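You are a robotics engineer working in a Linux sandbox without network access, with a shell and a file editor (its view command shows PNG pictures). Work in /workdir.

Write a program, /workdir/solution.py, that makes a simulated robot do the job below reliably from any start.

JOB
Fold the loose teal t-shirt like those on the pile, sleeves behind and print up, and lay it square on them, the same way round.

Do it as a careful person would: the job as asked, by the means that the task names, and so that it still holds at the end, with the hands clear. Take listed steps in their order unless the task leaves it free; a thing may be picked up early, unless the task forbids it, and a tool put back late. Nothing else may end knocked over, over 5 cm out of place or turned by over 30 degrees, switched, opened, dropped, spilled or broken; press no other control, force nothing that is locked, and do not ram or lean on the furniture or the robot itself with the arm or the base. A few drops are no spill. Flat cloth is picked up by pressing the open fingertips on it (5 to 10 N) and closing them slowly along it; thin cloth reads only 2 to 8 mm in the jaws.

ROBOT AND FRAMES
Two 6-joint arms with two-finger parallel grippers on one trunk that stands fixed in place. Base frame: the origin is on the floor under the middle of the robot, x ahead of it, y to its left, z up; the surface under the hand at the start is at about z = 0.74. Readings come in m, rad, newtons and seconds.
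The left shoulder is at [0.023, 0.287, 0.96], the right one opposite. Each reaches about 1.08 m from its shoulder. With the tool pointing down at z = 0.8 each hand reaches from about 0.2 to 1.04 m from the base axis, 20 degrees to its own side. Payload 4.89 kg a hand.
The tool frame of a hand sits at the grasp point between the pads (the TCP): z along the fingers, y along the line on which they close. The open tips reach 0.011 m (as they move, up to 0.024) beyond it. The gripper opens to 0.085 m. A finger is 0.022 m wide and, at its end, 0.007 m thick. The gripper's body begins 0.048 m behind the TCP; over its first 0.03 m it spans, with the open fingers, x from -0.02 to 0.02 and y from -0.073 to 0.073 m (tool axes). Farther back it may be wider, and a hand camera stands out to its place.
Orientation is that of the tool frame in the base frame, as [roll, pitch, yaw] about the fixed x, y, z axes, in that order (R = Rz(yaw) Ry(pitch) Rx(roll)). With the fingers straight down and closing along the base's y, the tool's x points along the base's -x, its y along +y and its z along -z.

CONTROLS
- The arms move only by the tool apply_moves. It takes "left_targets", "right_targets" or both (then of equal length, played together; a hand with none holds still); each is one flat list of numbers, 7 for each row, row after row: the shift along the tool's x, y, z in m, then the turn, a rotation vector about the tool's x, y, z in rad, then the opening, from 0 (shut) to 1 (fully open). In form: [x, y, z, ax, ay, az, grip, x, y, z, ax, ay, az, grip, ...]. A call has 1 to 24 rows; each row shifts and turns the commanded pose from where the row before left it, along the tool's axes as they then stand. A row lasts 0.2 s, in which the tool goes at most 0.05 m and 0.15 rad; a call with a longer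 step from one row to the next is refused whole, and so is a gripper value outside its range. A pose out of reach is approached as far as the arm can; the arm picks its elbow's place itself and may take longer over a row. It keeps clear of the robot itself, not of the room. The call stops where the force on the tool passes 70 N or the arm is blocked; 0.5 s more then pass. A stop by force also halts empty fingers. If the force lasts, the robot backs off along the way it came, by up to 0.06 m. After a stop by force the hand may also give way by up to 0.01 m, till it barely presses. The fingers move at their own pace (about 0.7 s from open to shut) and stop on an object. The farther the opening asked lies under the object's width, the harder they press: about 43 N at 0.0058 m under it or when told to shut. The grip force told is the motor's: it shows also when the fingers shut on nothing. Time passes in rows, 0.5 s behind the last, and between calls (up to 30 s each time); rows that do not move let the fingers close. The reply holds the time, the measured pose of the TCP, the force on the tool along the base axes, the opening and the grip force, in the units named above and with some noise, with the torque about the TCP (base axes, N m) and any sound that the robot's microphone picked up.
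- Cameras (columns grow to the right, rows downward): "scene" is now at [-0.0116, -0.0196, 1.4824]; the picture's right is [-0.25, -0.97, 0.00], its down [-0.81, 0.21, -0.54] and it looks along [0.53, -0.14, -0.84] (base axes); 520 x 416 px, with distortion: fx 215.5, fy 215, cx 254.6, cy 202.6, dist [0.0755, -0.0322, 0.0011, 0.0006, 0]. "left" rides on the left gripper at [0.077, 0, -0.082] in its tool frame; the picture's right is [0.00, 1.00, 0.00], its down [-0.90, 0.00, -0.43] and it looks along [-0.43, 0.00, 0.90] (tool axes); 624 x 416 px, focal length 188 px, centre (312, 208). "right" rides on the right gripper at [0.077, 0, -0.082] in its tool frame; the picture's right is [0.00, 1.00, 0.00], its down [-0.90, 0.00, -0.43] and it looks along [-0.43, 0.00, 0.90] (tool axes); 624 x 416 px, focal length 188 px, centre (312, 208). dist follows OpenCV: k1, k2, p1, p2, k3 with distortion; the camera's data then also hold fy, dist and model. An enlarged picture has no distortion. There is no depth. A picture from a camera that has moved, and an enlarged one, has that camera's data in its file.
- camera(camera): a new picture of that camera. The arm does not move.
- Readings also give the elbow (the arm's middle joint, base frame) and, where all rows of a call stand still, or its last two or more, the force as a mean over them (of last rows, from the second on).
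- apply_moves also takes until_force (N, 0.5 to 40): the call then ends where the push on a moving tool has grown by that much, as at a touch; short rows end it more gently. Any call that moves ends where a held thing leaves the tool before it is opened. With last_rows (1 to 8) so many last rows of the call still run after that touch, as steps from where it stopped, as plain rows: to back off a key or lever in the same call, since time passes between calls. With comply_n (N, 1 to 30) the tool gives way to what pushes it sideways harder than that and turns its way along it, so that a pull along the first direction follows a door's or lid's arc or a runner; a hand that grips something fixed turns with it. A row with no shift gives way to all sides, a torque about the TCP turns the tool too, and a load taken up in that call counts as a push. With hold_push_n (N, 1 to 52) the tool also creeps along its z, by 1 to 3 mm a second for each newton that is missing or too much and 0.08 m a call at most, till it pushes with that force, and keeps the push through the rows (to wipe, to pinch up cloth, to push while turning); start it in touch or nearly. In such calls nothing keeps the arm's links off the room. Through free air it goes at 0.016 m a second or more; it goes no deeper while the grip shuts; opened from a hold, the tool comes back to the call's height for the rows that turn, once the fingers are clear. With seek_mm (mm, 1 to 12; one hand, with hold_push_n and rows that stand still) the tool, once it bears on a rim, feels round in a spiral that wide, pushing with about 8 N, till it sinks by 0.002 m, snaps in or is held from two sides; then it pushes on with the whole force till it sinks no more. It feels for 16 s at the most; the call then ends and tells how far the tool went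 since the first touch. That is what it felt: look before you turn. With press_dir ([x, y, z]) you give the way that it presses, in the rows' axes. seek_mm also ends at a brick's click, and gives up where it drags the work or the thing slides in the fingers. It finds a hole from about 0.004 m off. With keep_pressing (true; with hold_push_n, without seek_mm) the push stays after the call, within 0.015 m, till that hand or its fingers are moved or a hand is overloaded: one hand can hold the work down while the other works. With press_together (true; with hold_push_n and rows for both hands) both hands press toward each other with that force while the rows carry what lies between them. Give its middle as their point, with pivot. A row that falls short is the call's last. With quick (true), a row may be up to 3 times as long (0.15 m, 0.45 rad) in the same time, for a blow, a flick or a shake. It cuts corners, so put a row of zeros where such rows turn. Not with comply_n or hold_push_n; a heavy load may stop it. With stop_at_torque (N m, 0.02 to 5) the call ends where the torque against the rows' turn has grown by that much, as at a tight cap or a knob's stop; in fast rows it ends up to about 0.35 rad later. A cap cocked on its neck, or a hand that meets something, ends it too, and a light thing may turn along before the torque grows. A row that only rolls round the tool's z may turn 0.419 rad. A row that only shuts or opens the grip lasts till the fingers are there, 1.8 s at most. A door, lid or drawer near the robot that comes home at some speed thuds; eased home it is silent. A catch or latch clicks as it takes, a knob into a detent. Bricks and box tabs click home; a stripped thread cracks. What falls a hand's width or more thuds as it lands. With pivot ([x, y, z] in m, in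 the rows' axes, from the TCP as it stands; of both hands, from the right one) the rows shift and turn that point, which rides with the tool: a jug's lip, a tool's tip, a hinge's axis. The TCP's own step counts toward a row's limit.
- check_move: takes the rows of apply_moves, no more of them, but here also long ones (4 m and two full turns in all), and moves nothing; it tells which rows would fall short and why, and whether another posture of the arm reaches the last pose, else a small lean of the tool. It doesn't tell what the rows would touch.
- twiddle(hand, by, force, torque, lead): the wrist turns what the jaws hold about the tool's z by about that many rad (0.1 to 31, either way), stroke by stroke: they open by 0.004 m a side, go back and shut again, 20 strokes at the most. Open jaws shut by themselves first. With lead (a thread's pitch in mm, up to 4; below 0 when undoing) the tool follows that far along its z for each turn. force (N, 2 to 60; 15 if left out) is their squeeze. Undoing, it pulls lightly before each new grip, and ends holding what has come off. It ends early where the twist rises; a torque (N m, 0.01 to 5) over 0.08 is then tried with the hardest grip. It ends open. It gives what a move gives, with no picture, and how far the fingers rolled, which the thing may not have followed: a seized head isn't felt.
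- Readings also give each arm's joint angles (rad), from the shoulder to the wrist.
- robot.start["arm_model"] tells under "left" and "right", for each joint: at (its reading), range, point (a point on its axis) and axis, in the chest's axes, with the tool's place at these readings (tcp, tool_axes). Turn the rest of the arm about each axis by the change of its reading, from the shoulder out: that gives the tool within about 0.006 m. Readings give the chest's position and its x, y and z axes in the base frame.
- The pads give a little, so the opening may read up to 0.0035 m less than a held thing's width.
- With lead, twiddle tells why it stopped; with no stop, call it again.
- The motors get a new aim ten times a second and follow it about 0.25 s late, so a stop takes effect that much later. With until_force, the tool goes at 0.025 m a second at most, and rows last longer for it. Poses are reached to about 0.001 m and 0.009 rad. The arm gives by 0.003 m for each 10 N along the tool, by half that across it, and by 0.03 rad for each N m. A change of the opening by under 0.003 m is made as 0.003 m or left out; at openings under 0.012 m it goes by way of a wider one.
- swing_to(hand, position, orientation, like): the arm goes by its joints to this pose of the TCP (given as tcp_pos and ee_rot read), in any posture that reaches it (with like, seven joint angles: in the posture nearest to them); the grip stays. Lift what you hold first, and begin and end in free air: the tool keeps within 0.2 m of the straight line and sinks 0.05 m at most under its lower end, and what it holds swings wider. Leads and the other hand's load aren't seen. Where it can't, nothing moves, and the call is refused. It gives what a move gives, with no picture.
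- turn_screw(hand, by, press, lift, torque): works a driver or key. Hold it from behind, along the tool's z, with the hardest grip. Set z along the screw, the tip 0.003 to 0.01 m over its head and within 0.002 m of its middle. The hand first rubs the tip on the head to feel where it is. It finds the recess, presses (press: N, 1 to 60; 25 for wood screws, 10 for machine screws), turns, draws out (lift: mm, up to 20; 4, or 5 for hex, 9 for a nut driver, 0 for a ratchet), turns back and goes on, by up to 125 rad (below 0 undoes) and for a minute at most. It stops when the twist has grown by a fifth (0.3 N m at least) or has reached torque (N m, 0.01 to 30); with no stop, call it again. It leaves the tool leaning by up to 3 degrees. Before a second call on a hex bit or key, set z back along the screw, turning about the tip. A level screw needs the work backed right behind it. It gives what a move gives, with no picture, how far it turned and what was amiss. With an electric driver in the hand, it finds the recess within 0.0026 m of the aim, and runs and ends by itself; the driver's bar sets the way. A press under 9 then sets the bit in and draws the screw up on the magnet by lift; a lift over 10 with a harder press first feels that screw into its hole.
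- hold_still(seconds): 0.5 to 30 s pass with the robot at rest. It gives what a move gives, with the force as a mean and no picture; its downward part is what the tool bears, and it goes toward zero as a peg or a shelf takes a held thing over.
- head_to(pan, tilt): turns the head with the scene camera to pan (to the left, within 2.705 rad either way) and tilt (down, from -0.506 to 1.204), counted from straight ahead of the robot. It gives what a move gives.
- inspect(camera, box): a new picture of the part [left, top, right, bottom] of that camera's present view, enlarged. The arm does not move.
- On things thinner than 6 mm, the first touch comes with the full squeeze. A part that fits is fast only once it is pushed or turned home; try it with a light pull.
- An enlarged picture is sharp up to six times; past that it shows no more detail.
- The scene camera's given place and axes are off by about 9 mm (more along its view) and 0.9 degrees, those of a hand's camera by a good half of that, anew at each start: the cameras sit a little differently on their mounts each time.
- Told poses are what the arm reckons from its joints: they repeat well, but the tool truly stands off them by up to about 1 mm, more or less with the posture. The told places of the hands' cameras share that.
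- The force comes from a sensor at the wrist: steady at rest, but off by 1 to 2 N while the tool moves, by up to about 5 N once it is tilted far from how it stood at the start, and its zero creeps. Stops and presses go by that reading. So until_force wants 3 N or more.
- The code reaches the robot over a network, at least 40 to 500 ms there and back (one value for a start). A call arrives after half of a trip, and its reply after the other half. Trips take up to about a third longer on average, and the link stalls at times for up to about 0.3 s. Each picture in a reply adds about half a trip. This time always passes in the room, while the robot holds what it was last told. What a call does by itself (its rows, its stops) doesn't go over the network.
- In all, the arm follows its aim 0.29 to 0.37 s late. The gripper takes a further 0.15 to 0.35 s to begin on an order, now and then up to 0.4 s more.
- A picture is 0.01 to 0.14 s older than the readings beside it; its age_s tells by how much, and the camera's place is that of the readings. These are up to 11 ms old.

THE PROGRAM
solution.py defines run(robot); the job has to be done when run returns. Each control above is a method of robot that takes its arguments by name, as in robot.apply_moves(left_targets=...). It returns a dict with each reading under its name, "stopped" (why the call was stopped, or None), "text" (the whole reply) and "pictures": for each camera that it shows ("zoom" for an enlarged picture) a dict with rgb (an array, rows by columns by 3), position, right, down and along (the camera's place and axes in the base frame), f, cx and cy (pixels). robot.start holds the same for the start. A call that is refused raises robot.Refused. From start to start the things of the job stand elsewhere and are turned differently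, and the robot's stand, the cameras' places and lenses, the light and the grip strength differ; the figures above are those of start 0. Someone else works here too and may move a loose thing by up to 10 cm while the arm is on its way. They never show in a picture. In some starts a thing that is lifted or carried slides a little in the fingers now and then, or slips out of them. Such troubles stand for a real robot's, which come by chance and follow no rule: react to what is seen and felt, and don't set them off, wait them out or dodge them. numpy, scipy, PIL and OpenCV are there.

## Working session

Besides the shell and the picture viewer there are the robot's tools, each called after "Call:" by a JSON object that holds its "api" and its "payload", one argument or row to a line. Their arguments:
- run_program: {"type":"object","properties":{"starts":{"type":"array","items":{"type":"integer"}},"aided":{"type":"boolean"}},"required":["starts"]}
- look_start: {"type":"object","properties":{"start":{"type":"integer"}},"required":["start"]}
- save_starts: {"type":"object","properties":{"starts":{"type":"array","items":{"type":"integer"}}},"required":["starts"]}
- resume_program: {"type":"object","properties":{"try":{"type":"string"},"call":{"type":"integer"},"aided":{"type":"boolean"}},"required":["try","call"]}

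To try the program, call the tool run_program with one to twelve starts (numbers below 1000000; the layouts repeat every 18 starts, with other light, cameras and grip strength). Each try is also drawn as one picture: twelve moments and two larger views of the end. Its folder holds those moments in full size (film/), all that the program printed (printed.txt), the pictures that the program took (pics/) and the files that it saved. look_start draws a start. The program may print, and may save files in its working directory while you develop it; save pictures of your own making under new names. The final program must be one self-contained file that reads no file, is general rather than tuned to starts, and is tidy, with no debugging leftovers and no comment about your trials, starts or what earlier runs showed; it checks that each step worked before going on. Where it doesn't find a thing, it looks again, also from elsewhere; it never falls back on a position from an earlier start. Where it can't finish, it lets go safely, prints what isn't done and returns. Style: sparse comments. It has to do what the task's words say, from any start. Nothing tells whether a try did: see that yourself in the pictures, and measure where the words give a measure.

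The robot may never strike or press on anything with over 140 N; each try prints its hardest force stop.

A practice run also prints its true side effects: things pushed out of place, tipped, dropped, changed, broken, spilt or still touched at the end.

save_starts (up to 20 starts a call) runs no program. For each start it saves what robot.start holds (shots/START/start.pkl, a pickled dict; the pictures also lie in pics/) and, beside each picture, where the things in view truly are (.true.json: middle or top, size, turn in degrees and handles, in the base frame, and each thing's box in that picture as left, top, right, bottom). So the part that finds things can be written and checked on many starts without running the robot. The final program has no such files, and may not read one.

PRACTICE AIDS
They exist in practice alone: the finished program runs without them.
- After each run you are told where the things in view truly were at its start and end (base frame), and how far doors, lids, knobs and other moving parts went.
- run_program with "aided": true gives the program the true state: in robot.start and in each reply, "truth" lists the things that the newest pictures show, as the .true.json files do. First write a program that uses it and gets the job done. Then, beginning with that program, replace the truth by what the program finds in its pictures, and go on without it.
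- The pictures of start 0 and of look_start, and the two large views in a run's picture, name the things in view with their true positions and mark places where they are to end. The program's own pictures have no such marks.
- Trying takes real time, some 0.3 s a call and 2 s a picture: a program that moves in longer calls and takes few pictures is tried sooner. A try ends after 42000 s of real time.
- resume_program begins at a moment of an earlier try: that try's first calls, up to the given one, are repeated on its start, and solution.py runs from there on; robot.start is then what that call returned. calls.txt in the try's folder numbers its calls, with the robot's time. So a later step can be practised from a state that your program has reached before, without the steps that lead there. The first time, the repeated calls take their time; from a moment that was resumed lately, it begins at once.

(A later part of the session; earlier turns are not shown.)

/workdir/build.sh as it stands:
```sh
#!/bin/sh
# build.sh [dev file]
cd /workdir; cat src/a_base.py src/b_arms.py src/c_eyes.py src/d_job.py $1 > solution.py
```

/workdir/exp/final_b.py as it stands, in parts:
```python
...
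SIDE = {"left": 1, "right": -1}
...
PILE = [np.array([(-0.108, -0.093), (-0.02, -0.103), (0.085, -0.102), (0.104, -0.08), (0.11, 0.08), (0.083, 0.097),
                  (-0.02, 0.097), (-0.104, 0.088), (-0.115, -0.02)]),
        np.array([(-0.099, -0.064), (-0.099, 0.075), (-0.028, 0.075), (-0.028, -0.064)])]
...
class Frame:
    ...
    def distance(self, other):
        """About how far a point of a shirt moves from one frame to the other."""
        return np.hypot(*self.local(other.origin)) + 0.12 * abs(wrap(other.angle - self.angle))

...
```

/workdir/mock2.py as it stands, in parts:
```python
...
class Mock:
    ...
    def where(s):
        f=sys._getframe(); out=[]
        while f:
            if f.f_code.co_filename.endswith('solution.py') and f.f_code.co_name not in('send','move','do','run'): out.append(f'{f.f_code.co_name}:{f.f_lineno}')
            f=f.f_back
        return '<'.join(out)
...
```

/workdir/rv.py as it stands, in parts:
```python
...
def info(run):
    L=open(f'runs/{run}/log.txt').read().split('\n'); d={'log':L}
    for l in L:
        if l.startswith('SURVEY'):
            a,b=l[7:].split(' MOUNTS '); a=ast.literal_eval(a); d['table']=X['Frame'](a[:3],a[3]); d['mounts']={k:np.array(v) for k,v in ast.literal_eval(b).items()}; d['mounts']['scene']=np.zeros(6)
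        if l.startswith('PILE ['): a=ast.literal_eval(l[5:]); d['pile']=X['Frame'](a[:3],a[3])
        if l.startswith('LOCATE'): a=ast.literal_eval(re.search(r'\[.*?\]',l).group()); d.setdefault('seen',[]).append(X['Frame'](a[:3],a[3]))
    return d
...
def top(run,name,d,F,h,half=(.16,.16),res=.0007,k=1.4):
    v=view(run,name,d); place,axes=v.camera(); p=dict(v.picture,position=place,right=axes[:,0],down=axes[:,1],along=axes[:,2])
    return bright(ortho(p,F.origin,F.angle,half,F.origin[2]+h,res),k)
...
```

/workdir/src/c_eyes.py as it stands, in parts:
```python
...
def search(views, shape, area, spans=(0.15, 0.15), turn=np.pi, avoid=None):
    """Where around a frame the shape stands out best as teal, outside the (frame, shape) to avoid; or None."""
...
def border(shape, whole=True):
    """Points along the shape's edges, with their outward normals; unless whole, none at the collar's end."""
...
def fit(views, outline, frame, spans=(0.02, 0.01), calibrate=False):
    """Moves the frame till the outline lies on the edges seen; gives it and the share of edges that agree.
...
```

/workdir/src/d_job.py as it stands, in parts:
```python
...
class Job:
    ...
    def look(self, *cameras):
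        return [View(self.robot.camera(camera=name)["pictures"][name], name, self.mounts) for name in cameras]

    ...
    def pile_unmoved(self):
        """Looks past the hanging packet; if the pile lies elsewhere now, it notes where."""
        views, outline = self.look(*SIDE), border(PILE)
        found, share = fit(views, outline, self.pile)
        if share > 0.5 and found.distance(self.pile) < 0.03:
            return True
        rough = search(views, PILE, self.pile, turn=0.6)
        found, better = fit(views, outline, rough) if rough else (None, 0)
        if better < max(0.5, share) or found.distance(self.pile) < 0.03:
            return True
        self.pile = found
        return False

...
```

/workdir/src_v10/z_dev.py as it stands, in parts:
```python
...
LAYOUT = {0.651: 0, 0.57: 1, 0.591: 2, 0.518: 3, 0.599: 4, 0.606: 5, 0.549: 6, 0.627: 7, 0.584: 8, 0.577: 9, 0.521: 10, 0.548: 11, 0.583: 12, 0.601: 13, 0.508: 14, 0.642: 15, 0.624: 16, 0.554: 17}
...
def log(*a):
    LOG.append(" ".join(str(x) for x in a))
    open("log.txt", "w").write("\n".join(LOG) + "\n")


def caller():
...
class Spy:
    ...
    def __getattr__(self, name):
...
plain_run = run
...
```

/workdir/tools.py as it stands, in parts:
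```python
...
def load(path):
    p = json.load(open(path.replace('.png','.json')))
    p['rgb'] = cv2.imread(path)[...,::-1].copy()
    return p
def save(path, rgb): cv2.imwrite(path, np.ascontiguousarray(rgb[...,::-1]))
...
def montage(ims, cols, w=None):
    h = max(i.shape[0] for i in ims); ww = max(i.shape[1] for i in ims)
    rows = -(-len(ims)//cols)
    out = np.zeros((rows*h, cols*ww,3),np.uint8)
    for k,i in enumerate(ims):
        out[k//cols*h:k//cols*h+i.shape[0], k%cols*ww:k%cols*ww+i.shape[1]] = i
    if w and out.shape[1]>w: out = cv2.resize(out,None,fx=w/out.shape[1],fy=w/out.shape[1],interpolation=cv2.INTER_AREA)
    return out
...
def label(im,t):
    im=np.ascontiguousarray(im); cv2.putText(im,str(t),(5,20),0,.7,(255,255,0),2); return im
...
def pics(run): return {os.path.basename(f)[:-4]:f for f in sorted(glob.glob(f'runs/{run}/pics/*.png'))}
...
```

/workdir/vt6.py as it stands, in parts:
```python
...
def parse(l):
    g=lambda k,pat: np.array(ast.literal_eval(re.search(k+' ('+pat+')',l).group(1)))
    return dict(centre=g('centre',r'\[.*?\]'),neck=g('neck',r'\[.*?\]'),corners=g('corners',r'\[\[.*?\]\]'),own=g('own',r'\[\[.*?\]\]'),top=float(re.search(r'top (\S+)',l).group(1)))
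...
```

View /workdir/v/a.png

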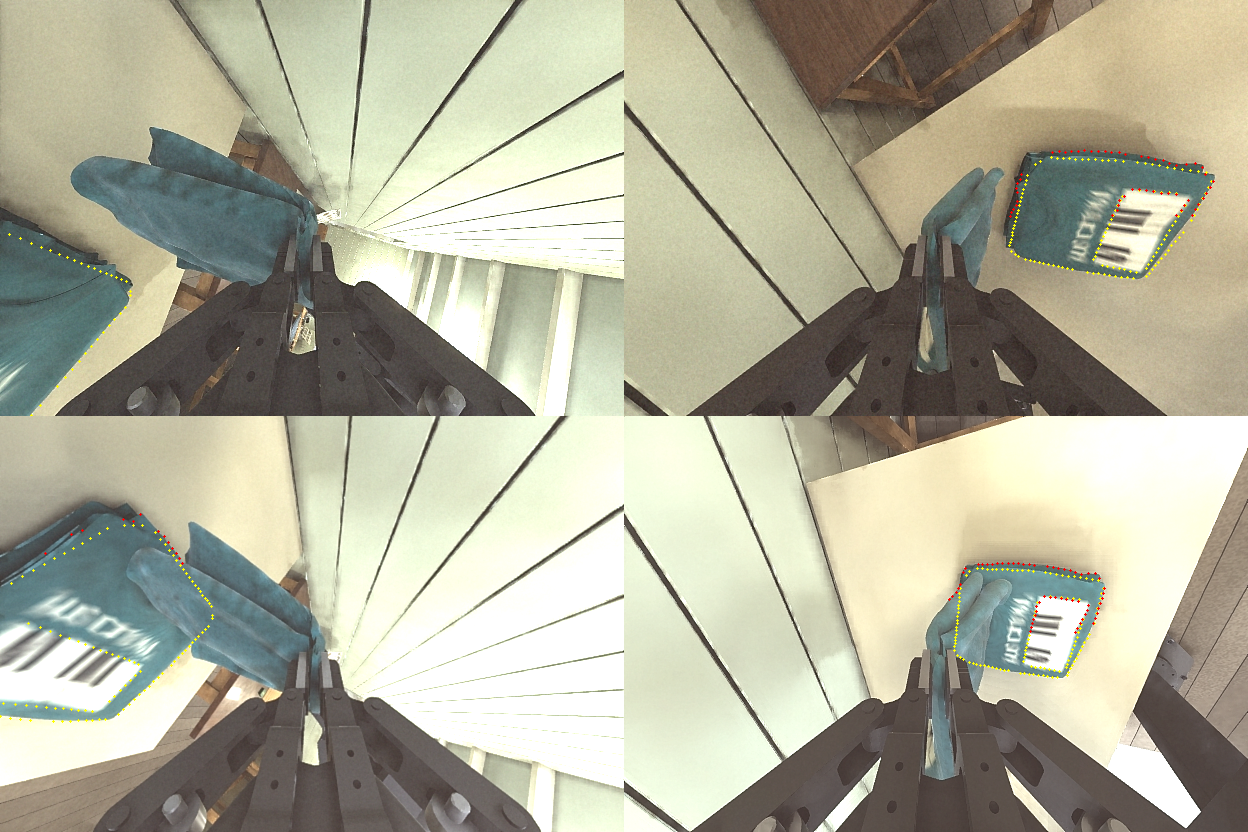

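```bash
cd /workdir && python3 - <<'EOF'
def sub(path, a, b):
    s=open(path).read()
    assert s.count(a)==1, (path, a, s.count(a))
    open(path,'w').write(s.replace(a,b))
D='src/d_job.py'
sub(D,'''        """Looks past the hanging packet; if the pile lies elsewhere now, it notes where."""
        views, outline = self.look(*SIDE), border(PILE)
        found, share = fit(views, outline, self.pile)
        if share > 0.5 and found.distance(self.pile) < 0.03:
            return True
        rough = search(views, PILE, self.pile, turn=0.6)
        found, better = fit(views, outline, rough) if rough else (None, 0)
        if better < max(0.5, share) or found.distance(self.pile) < 0.03:
''','''        """Looks past the hanging packet at the pile's print; if that lies elsewhere now, it notes where."""
        views, outline = self.look(*SIDE), border(PILE[1:])
        found, share = fit(views, outline, self.pile)
        if share > 0.7 and found.distance(self.pile) < 0.025:
            return True
        rough = search(views, PILE, self.pile, turn=0.6)
        found, better = fit(views, outline, rough) if rough else (None, 0)
        if better < max(0.7, share) or found.distance(self.pile) < 0.025:
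''')
EOF
grep -rh -o "[a-z ,']*left the tool[a-z ,']*" runs/*/log.txt runs/*/printed.txt runs/*/calls.txt 2>/dev/null | sort | uniq -c | head -5
cat > exp/slip.py <<'EOF'


# ---- emulated slips (development only): layout -> (phase, nth such call, hands, row)
SLIPS = {1: ("carry<fold<fold_side", 0, ["left"], 4), 2: ("carry<fold<fold_side", 0, ["right"], 7),
         4: ("carry<fold<fold_side", 1, ["right"], 7), 6: ("carry<fold<fold_side", 1, ["left"], 10),
         7: ("carry<fold<fold_hem", 0, ["left"], 5), 8: ("carry<fold<fold_hem", 0, ["right"], 9),
         9: ("carry<fold<fold_hem", 0, ["left"], 14), 12: ("carry<pick_up", 0, ["right"], 4),
         13: ("carry<pick_up", 0, ["left"], 11), 16: ("carry<bring_over", 0, ["right"], 9),
         17: ("carry<fold<fold_side", 0, ["left", "right"], 5), 15: ("carry<fold<fold_hem", 0, ["left", "right"], 6)}


class Slipper(Spy):
    count = 0

    def apply_moves(self, **kw):
        phase, nth, hands, row = SLIPS[LAYOUT[self.start["truth"][0]["centre"][0]] if self.start["truth"][0]["centre"][0] in LAYOUT else min(LAYOUT.items(), key=lambda i: abs(i[0] - self.start["truth"][0]["centre"][0]))[1]]
        call = Spy.__getattr__(self, "apply_moves")
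        if (lambda: caller())().startswith(phase):
            self.count += 1
            if self.count == nth + 1:
                log("SLIP", phase, hands, row)
                call(**{k: v[:7 * row] for k, v in kw.items()})
                call(**{h + "_targets": [0] * 6 + [0.4] + ([0] * 6 + [0.4]) * 3 + ([0] * 6 + [0]) * 4 for h in hands})
                out = dict(call(**{h + "_targets": [0] * 7 for h in hands}))
                out["stopped"] = "what it held has left the tool"
                return out
        return call(**kw)


def run(robot):
    plain_run(Slipper(robot))
    zoom_job = None
EOF
./build.sh "src/z_dev.py exp/slip.py" && python3 -c "import solution" && python3 -c "print([180+k for k in (1,2,4,6,7,8,9,12,13,15,16,17)])"
```

```text
     18  the held thing left the tool
[181, 182, 184, 186, 187, 188, 189, 192, 193, 195, 196, 197]
```

```bash
cd /workdir && cat > /tmp/mt.py <<'EOF'
import sys; sys.path.insert(0,'/workdir')
import mock2, solution as X, json
for n in map(int,sys.argv[1:]):
    m=mock2.Mock(n,check=False); m.start['truth']=json.load(open(f'/workdir/shots/{n%18}/pics/000_scene.true.json'))['things']
    X.LOG.clear(); X.Slipper.count=0
    X.run(m); print(n,m.n,[l for l in X.LOG if 'SLIP' in l or 'put_back' in l][:4])
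EOF
python3 - <<'EOF'
s=open('/workdir/mock2.py').read()
if 'job.robot.__dict__.get("r",job.robot)' in s: print('ok')
EOF
OMP_NUM_THREADS=1 python3 /tmp/mt.py 181 187 196 2>&1 | cut -c1-600; rm -f log.txt
```

```text
ok
181 106 ["SLIP carry<fold<fold_side ['left'] 4", '  29 t=37.7 put_back<carry<fold<fold_side | l z=0.7671 F=[0.0, 0.0, 0.0] w=0.008 | r z=0.7672 F=[0.0, 0.0, 0.0] w=0.008 ', '  30 t=39.6 release<put_back<carry<fold<fold_side | l z=0.8661 F=[0.0, 0.0, 0.0] w=0.035 | r z=0.8661 F=[0.0, 0.0, 0.0] w=0.035 ']
187 104 ["SLIP carry<fold<fold_hem ['left'] 5", '  52 t=73.6 put_back<carry<fold<fold_hem | l z=0.7672 F=[0.0, 0.0, 0.0] w=0.008 | r z=0.7672 F=[0.0, 0.0, 0.0] w=0.008 ', '  53 t=75.5 release<put_back<carry<fold<fold_hem | l z=0.8662 F=[0.0, 0.0, 0.0] w=0.035 | r z=0.8662 F=[0.0, 0.0, 0.0] w=0.035 ']
196 115 ["SLIP carry<bring_over ['right'] 9", '  84 t=126.3 put_back<carry<bring_over<put_on_pile | l z=0.7664 F=[0.0, 0.0, 0.0] w=0.008 | r z=0.7665 F=[0.0, 0.0, 0.0] w=0.008 ', '  85 t=128.2 release<put_back<carry<bring_over<put_on_pile | l z=0.8653 F=[0.0, 0.0, 0.0] w=0.035 | r z=0.8655 F=[0.0, 0.0, 0.0] w=0.035 ']
```

Call:
{"api": "run_program", "payload": {
  "starts": [181,182,184,186,187,188,189,192,193,195,196,197],
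  "aided": true
}}

```text
start 181: the program ran to its end; ended at 214 s after 107 calls; force stops 0; side effects: none; picture: runs/030_start181/film.png
truly, at the start (base frame, m): teal recital t-shirt middle [0.57, 0.039, 0.742], its own corners (two of the hem, then the upper outer ends) [[0.292, -0.113, 0.742], [0.332, 0.249, 0.743], [0.727, 0.298, 0.743], [0.665, -0.248, 0.743]], the middle of its top edge [0.792, 0.014, 0.742], 100% lying open; folded recital t-shirt middle [0.504, -0.472, 0.792], turned -107.0 degrees; folded recital t-shirt middle [0.504, -0.484, 0.771], turned -105.0 degrees; folded recital t-shirt middle [0.511, -0.478, 0.75], turned -108.0 degrees
truly, at the end (base frame, m): teal recital t-shirt middle [0.499, -0.466, 0.814], its own corners (two of the hem, then the upper outer ends) [[0.622, -0.462, 0.81], [0.597, -0.539, 0.807], [0.545, -0.43, 0.818], [0.525, -0.531, 0.814]], the middle of its top edge [0.616, -0.503, 0.807], 27% lying open; folded recital t-shirt middle [0.504, -0.472, 0.792], turned -107.0 degrees; folded recital t-shirt middle [0.504, -0.484, 0.771], turned -105.0 degrees; folded recital t-shirt middle [0.511, -0.478, 0.75], turned -108.0 degrees

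start 182: the program ran to its end; ended at 206 s after 106 calls; force stops 0; side effects: none; picture: runs/030_start182/film.png
truly, at the start (base frame, m): teal recital t-shirt middle [0.591, 0.088, 0.742], its own corners (two of the hem, then the upper outer ends) [[0.351, -0.119, 0.742], [0.314, 0.244, 0.743], [0.69, 0.374, 0.743], [0.744, -0.173, 0.743]], the middle of its top edge [0.814, 0.11, 0.742], 100% lying open; folded recital t-shirt middle [0.487, -0.368, 0.792], turned -115.0 degrees; folded recital t-shirt middle [0.486, -0.375, 0.771], turned -114.0 degrees; folded recital t-shirt middle [0.494, -0.369, 0.75], turned -116.0 degrees
truly, at the end (base frame, m): teal recital t-shirt middle [0.477, -0.367, 0.813], its own corners (two of the hem, then the upper outer ends) [[0.619, -0.35, 0.808], [0.533, -0.485, 0.809], [0.521, -0.339, 0.815], [0.497, -0.425, 0.807]], the middle of its top edge [0.592, -0.418, 0.803], 30% lying open; folded recital t-shirt middle [0.487, -0.368, 0.792], turned -115.0 degrees; folded recital t-shirt middle [0.486, -0.374, 0.771], turned -114.0 degrees; folded recital t-shirt middle [0.494, -0.369, 0.75], turned -116.0 degrees

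start 184: the program ran to its end; ended at 194 s after 107 calls; force stops 0; side effects: none; picture: runs/030_start184/film.png
truly, at the start (base frame, m): teal recital t-shirt middle [0.599, 0.026, 0.742], its own corners (two of the hem, then the upper outer ends) [[0.34, -0.157, 0.742], [0.339, 0.208, 0.743], [0.725, 0.301, 0.743], [0.726, -0.248, 0.743]], the middle of its top edge [0.823, 0.026, 0.742], 100% lying open; folded recital t-shirt middle [0.519, -0.468, 0.792], turned -93.0 degrees; folded recital t-shirt middle [0.521, -0.476, 0.771], turned -92.0 degrees; folded recital t-shirt middle [0.527, -0.472, 0.75], turned -94.0 degrees
truly, at the end (base frame, m): teal recital t-shirt middle [0.509, -0.463, 0.815], its own corners (two of the hem, then the upper outer ends) [[0.603, -0.461, 0.814], [0.623, -0.521, 0.81], [0.547, -0.452, 0.833], [0.53, -0.365, 0.802]], the middle of its top edge [0.64, -0.477, 0.802], 27% lying open; folded recital t-shirt middle [0.519, -0.468, 0.792], turned -93.0 degrees; folded recital t-shirt middle [0.521, -0.476, 0.771], turned -92.0 degrees; folded recital t-shirt middle [0.527, -0.472, 0.75], turned -94.0 degrees

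start 186: the program ran to its end; ended at 161 s after 96 calls; force stops 0; side effects: none; picture: runs/030_start186/film.png
truly, at the start (base frame, m): teal recital t-shirt middle [0.549, 0.077, 0.742], its own corners (two of the hem, then the upper outer ends) [[0.283, -0.097, 0.742], [0.296, 0.268, 0.743], [0.685, 0.347, 0.743], [0.667, -0.202, 0.743]], the middle of its top edge [0.773, 0.069, 0.742], 100% lying open; folded recital t-shirt middle [0.482, -0.454, 0.792], turned -120.0 degrees; folded recital t-shirt middle [0.48, -0.457, 0.771], turned -119.0 degrees; folded recital t-shirt middle [0.488, -0.455, 0.75], turned -122.0 degrees
truly, at the end (base frame, m): teal recital t-shirt middle [0.476, -0.449, 0.813], its own corners (two of the hem, then the upper outer ends) [[0.599, -0.479, 0.81], [0.555, -0.561, 0.811], [0.537, -0.422, 0.816], [0.478, -0.506, 0.812]], the middle of its top edge [0.58, -0.511, 0.809], 28% lying open; folded recital t-shirt middle [0.482, -0.454, 0.792], turned -120.0 degrees; folded recital t-shirt middle [0.48, -0.457, 0.771], turned -119.0 degrees; folded recital t-shirt middle [0.488, -0.455, 0.75], turned -122.0 degrees

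start 187: the program ran to its end; ended at 140 s after 75 calls; force stops 0; side effects: none; picture: runs/030_start187/film.png
truly, at the start (base frame, m): teal recital t-shirt middle [0.627, -0.046, 0.742], its own corners (two of the hem, then the upper outer ends) [[0.353, -0.206, 0.742], [0.383, 0.158, 0.743], [0.776, 0.217, 0.743], [0.731, -0.33, 0.743]], the middle of its top edge [0.85, -0.064, 0.742], 100% lying open; folded recital t-shirt middle [0.493, -0.503, 0.792], turned -67.0 degrees; folded recital t-shirt middle [0.499, -0.509, 0.771], turned -66.0 degrees; folded recital t-shirt middle [0.502, -0.5, 0.75], turned -69.0 degrees
truly, at the end (base frame, m): teal recital t-shirt middle [0.629, -0.057, 0.749], its own corners (two of the hem, then the upper outer ends) [[0.387, -0.05, 0.752], [0.446, 0.046, 0.742], [0.739, -0.11, 0.757], [0.742, -0.023, 0.767]], the middle of its top edge [0.843, -0.061, 0.742], 45% lying open
Not done: the hem isn't folded up.

start 188: the program ran to its end; ended at 157 s after 75 calls; force stops 0; side effects: none; picture: runs/030_start188/film.png
truly, at the start (base frame, m): teal recital t-shirt middle [0.584, 0.118, 0.742], its own corners (two of the hem, then the upper outer ends) [[0.389, -0.133, 0.742], [0.282, 0.215, 0.743], [0.624, 0.417, 0.743], [0.786, -0.107, 0.743]], the middle of its top edge [0.798, 0.184, 0.742], 100% lying open; folded recital t-shirt middle [0.488, -0.333, 0.792], turned -92.0 degrees; folded recital t-shirt middle [0.49, -0.341, 0.771], turned -91.0 degrees; folded recital t-shirt middle [0.496, -0.337, 0.75], turned -94.0 degrees
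truly, at the end (base frame, m): teal recital t-shirt middle [0.592, 0.127, 0.748], its own corners (two of the hem, then the upper outer ends) [[0.533, 0.186, 0.766], [0.379, 0.138, 0.752], [0.716, 0.088, 0.751], [0.681, 0.207, 0.759]], the middle of its top edge [0.793, 0.183, 0.742], 43% lying open
Not done: the hem isn't folded up.

start 189: the program ran to its end; ended at 167 s after 94 calls; force stops 0; side effects: none; picture: runs/030_start189/film.png
truly, at the start (base frame, m): teal recital t-shirt middle [0.577, 0.083, 0.742], its own corners (two of the hem, then the upper outer ends) [[0.305, -0.08, 0.742], [0.331, 0.284, 0.743], [0.723, 0.348, 0.743], [0.684, -0.199, 0.743]], the middle of its top edge [0.8, 0.067, 0.742], 100% lying open; folded recital t-shirt middle [0.486, -0.416, 0.792], turned -108.0 degrees; folded recital t-shirt middle [0.486, -0.427, 0.771], turned -107.0 degrees; folded recital t-shirt middle [0.493, -0.421, 0.75], turned -110.0 degrees
truly, at the end (base frame, m): teal recital t-shirt middle [0.476, -0.417, 0.815], its own corners (two of the hem, then the upper outer ends) [[0.609, -0.408, 0.809], [0.566, -0.503, 0.813], [0.53, -0.382, 0.82], [0.505, -0.472, 0.816]], the middle of its top edge [0.588, -0.468, 0.807], 27% lying open; folded recital t-shirt middle [0.486, -0.416, 0.792], turned -108.0 degrees; folded recital t-shirt middle [0.486, -0.427, 0.771], turned -107.0 degrees; folded recital t-shirt middle [0.493, -0.421, 0.75], turned -110.0 degrees

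start 192: the program ran to its end; ended at 225 s after 132 calls; force stops 0; side effects: none; picture: runs/030_start192/film.png
truly, at the start (base frame, m): teal recital t-shirt middle [0.583, -0.043, 0.742], its own corners (two of the hem, then the upper outer ends) [[0.332, -0.236, 0.742], [0.316, 0.128, 0.743], [0.698, 0.237, 0.743], [0.722, -0.311, 0.743]], the middle of its top edge [0.807, -0.033, 0.742], 100% lying open; folded recital t-shirt middle [0.51, -0.444, 0.792], turned -69.0 degrees; folded recital t-shirt middle [0.516, -0.449, 0.771], turned -68.0 degrees; folded recital t-shirt middle [0.52, -0.439, 0.75], turned -71.0 degrees
truly, at the end (base frame, m): teal recital t-shirt middle [0.509, -0.458, 0.814], its own corners (two of the hem, then the upper outer ends) [[0.605, -0.376, 0.812], [0.641, -0.46, 0.807], [0.521, -0.391, 0.818], [0.568, -0.504, 0.813]], the middle of its top edge [0.623, -0.419, 0.809], 26% lying open; folded recital t-shirt middle [0.51, -0.444, 0.792], turned -69.0 degrees; folded recital t-shirt middle [0.516, -0.449, 0.771], turned -68.0 degrees; folded recital t-shirt middle [0.52, -0.439, 0.75], turned -71.0 degrees

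start 193: the program ran to its end; ended at 170 s after 100 calls; force stops 0; side effects: none; picture: runs/030_start193/film.png
truly, at the start (base frame, m): teal recital t-shirt middle [0.601, -0.009, 0.742], its own corners (two of the hem, then the upper outer ends) [[0.363, -0.219, 0.742], [0.323, 0.143, 0.742], [0.696, 0.278, 0.743], [0.758, -0.268, 0.743]], the middle of its top edge [0.824, 0.016, 0.742], 100% lying open; folded recital t-shirt middle [0.471, -0.506, 0.792], turned -91.0 degrees; folded recital t-shirt middle [0.474, -0.513, 0.771], turned -90.0 degrees; folded recital t-shirt middle [0.479, -0.509, 0.75], turned -93.0 degrees
truly, at the end (base frame, m): teal recital t-shirt middle [0.527, -0.055, 0.76], its own corners (two of the hem, then the upper outer ends) [[0.367, -0.058, 0.742], [0.462, -0.112, 0.742], [0.494, -0.043, 0.764], [0.413, -0.04, 0.745]], the middle of its top edge [0.514, -0.101, 0.741], 22% lying open
Not done: the folded shirt doesn't lie as it should.

start 195: the program ran to its end; ended at 122 s after 90 calls; force stops 0; side effects: none; picture: runs/030_start195/film.png
truly, at the start (base frame, m): teal recital t-shirt middle [0.642, -0.079, 0.742], its own corners (two of the hem, then the upper outer ends) [[0.402, -0.287, 0.742], [0.365, 0.076, 0.743], [0.74, 0.207, 0.743], [0.796, -0.339, 0.743]], the middle of its top edge [0.865, -0.056, 0.742], 100% lying open; folded recital t-shirt middle [0.524, -0.447, 0.792], turned -97.0 degrees; folded recital t-shirt middle [0.526, -0.458, 0.771], turned -96.0 degrees; folded recital t-shirt middle [0.532, -0.455, 0.75], turned -98.0 degrees
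truly, at the end (base frame, m): teal recital t-shirt middle [0.656, -0.083, 0.751], its own corners (two of the hem, then the upper outer ends) [[0.478, -0.13, 0.747], [0.573, -0.037, 0.75], [0.763, -0.12, 0.757], [0.757, -0.012, 0.756]], the middle of its top edge [0.861, -0.057, 0.742], 42% lying open; folded recital t-shirt middle [0.524, -0.447, 0.792], turned -97.0 degrees; folded recital t-shirt middle [0.526, -0.458, 0.771], turned -96.0 degrees
Not done: the hem isn't folded up.

start 196: the program ran to its end; ended at 236 s after 144 calls; force stops 0; side effects: none; picture: runs/030_start196/film.png
truly, at the start (base frame, m): teal recital t-shirt middle [0.624, -0.004, 0.742], its own corners (two of the hem, then the upper outer ends) [[0.379, -0.206, 0.742], [0.351, 0.158, 0.743], [0.729, 0.279, 0.743], [0.772, -0.268, 0.743]], the middle of its top edge [0.847, 0.013, 0.742], 100% lying open; folded recital t-shirt middle [0.455, -0.432, 0.792], turned -109.0 degrees; folded recital t-shirt middle [0.455, -0.443, 0.771], turned -108.0 degrees; folded recital t-shirt middle [0.462, -0.437, 0.75], turned -111.0 degrees
truly, at the end (base frame, m): teal recital t-shirt middle [0.531, 0.042, 0.76], its own corners (two of the hem, then the upper outer ends) [[0.457, 0.059, 0.742], [0.429, 0.024, 0.742], [0.487, -0.033, 0.741], [0.503, -0.006, 0.751]], the middle of its top edge [0.467, 0.064, 0.742], 21% lying open
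Not done: the folded shirt doesn't stay in the hands.

start 197: the program ran to its end; ended at 108 s after 68 calls; force stops 0; side effects: none; picture: runs/030_start197/film.png
truly, at the start (base frame, m): teal recital t-shirt middle [0.554, 0.126, 0.742], its own corners (two of the hem, then the upper outer ends) [[0.33, -0.1, 0.742], [0.266, 0.26, 0.742], [0.631, 0.418, 0.743], [0.727, -0.122, 0.743]], the middle of its top edge [0.774, 0.165, 0.742], 100% lying open; folded recital t-shirt middle [0.536, -0.353, 0.792], turned -84.0 degrees; folded recital t-shirt middle [0.543, -0.354, 0.771], turned -83.0 degrees; folded recital t-shirt middle [0.548, -0.349, 0.75], turned -85.0 degrees
truly, at the end (base frame, m): teal recital t-shirt middle [0.557, 0.104, 0.745], its own corners (two of the hem, then the upper outer ends) [[0.33, -0.094, 0.742], [0.309, 0.159, 0.754], [0.682, 0.18, 0.752], [0.729, -0.115, 0.742]], the middle of its top edge [0.766, 0.174, 0.742], 80% lying open
Not done: a side of the shirt still sticks out.
```

```bash
cd /workdir && ./build.sh
```

```text
(no output)
```

```bash
cd /workdir && md5sum solution.py && cat > vslip.py <<'EOF'
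"""for each run: top views of the sightings after the slip"""
import sys,re
from tools import *
import rv
rows=[]
for r in sys.argv[1:]:
    r=os.path.basename(glob.glob(f'runs/{r}')[0]); d=rv.info(r); L=d['log']; T=d['table']
    names=[n for n in pics(r) if not n.startswith('000') and not n.endswith('zoom')]
    logs=[(i,l) for i,l in enumerate(L) if ' pic ' in l and 'zoom' not in l]
    # drop inspect lines
    logs=[(i,l) for i,l in logs if not (l.split()[2]=='scene' and 'look' not in l)]
    names=[n for n in names if not n.endswith('scene')]; logs=[(i,l) for i,l in logs if l.split()[2]!='scene']
    assert len(names)==len(logs),(len(names),len(logs))
    at=next(i for i,l in enumerate(L) if l.startswith('SLIP')); ims=[]
    for k,(i,l) in enumerate(logs):
        if i>at and 'left look<look_down<locate' in l and len(ims)<5:
            a,b=[rv.top(r,names[k+j],d,T,.008,half=(.3,.24),res=.0016) for j in(0,1)]; n=a.shape[1]//2
            ims.append(label(np.hstack([a[:,:n],b[:,n:]]),r[-3:]+' '+l.split('<')[3][:9]))
    rows+=ims[:3]+[np.zeros_like(ims[0])]*(3-len(ims[:3]))
save('v/a.png',montage(rows,6))
EOF
python3 vslip.py 030*187 030*188 030*195 030*197 030*193 030*196 030*184 030*182
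```

```text
5825159a6f97926f45d1da9baa9477a9  solution.py
```

View /workdir/v/a.png

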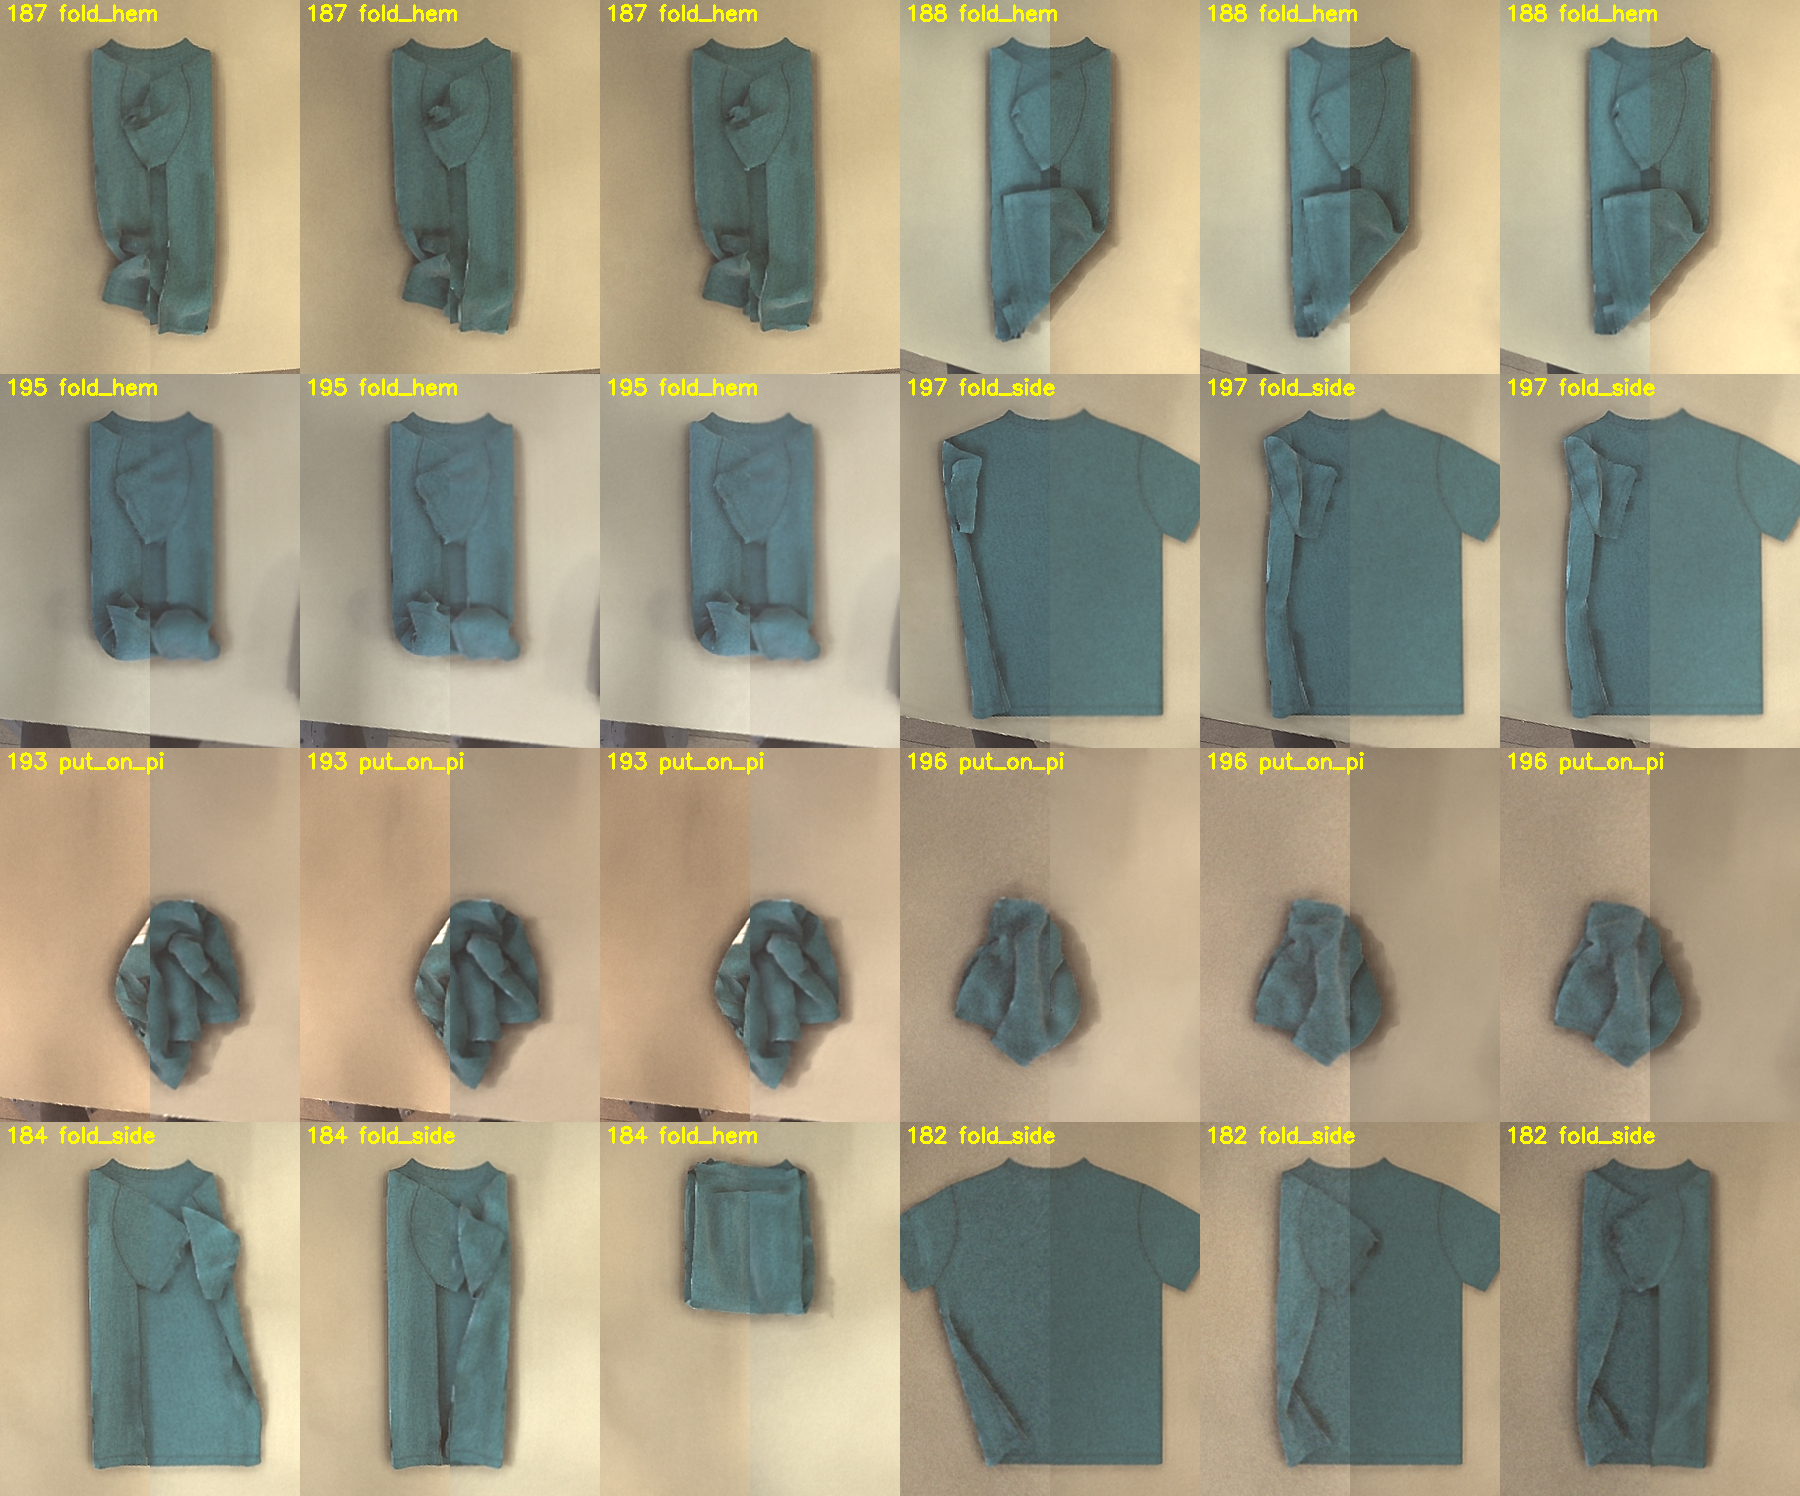

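```bash
cd /workdir && ./build.sh && cp solution.py exp/final_c.py && awk 'length>120' solution.py; grep -n "#" solution.py; grep -n "open(\|print(\|log(" solution.py; python3 - <<'EOF'
import ast
src=open('/workdir/solution.py').read(); t=ast.parse(src)
names=[n.id for n in ast.walk(t) if isinstance(n,ast.Name) and isinstance(n.ctx,ast.Load)]+[n.attr for n in ast.walk(t) if isinstance(n,ast.Attribute)]
defs=[n.name for n in ast.walk(t) if isinstance(n,(ast.FunctionDef,ast.ClassDef))]+[x.id for n in t.body if isinstance(n,ast.Assign) for x in ast.walk(n.targets[0]) if isinstance(x,ast.Name)]
print('unused:',[d for d in defs if d not in names and not d.startswith('__')], len(src.split('\n')))
print([ (n, n%18) for n in (216,1237,2451,3603,4817,5982,7101,8344,9565,10782,22013,33150)])
EOF
md5sum solution.py
```

```text
17:GIVE = 0.0003  # m per N along the tool
19:CREASE = 0.099  # the side folds lie this far from the middle
20:SPREAD = 0.076  # and each hand this far, when both hold an end
21:BITE = 0.04  # of the packet's fold, gathered into the jaws
22:HALF_LENGTH = 0.122  # of a folded shirt
23:HANG = 2 * HALF_LENGTH - BITE + 0.005  # how far it hangs below the hands
24:LANDING = HALF_LENGTH + 0.055  # its end comes down this far beyond the pile's middle, so that it is drawn taut
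26:# Patterns in m: u runs toward the collar, v to the left; outlines go counter-clockwise, holes clockwise.
281:            self.colours[int(self.centre[1] + 0.075 * self.focal[1]):] = np.nan  # the fingers show below this row
332:            dark = colours[..., 0] < 0.55 * np.percentile(colours[seen, 0], 85)  # the arms' blue caps are lighter
462:        self.table = Frame((0.6, 0, 0.74), 0)  # later the place where the shirt lay flat
464:        self.way = []  # of the hands since they took hold of the cloth
688:            tilt = np.arcsin(0.005 / max(width + 0.007, 0.018))  # one finger runs on the table, the other on the cloth
726:        if farthest < HALF_LENGTH + 0.01:  # a swing takes the hanging end farther out than the hands can go
310:    return np.log(colours[..., 1] / colours[..., 0])
783:        print(f"Not done: {reason}.")
unused: ['run'] 785
[(216, 0), (1237, 13), (2451, 3), (3603, 3), (4817, 11), (5982, 6), (7101, 9), (8344, 10), (9565, 7), (10782, 0), (22013, 17), (33150, 12)]
5825159a6f97926f45d1da9baa9477a9  solution.py
```

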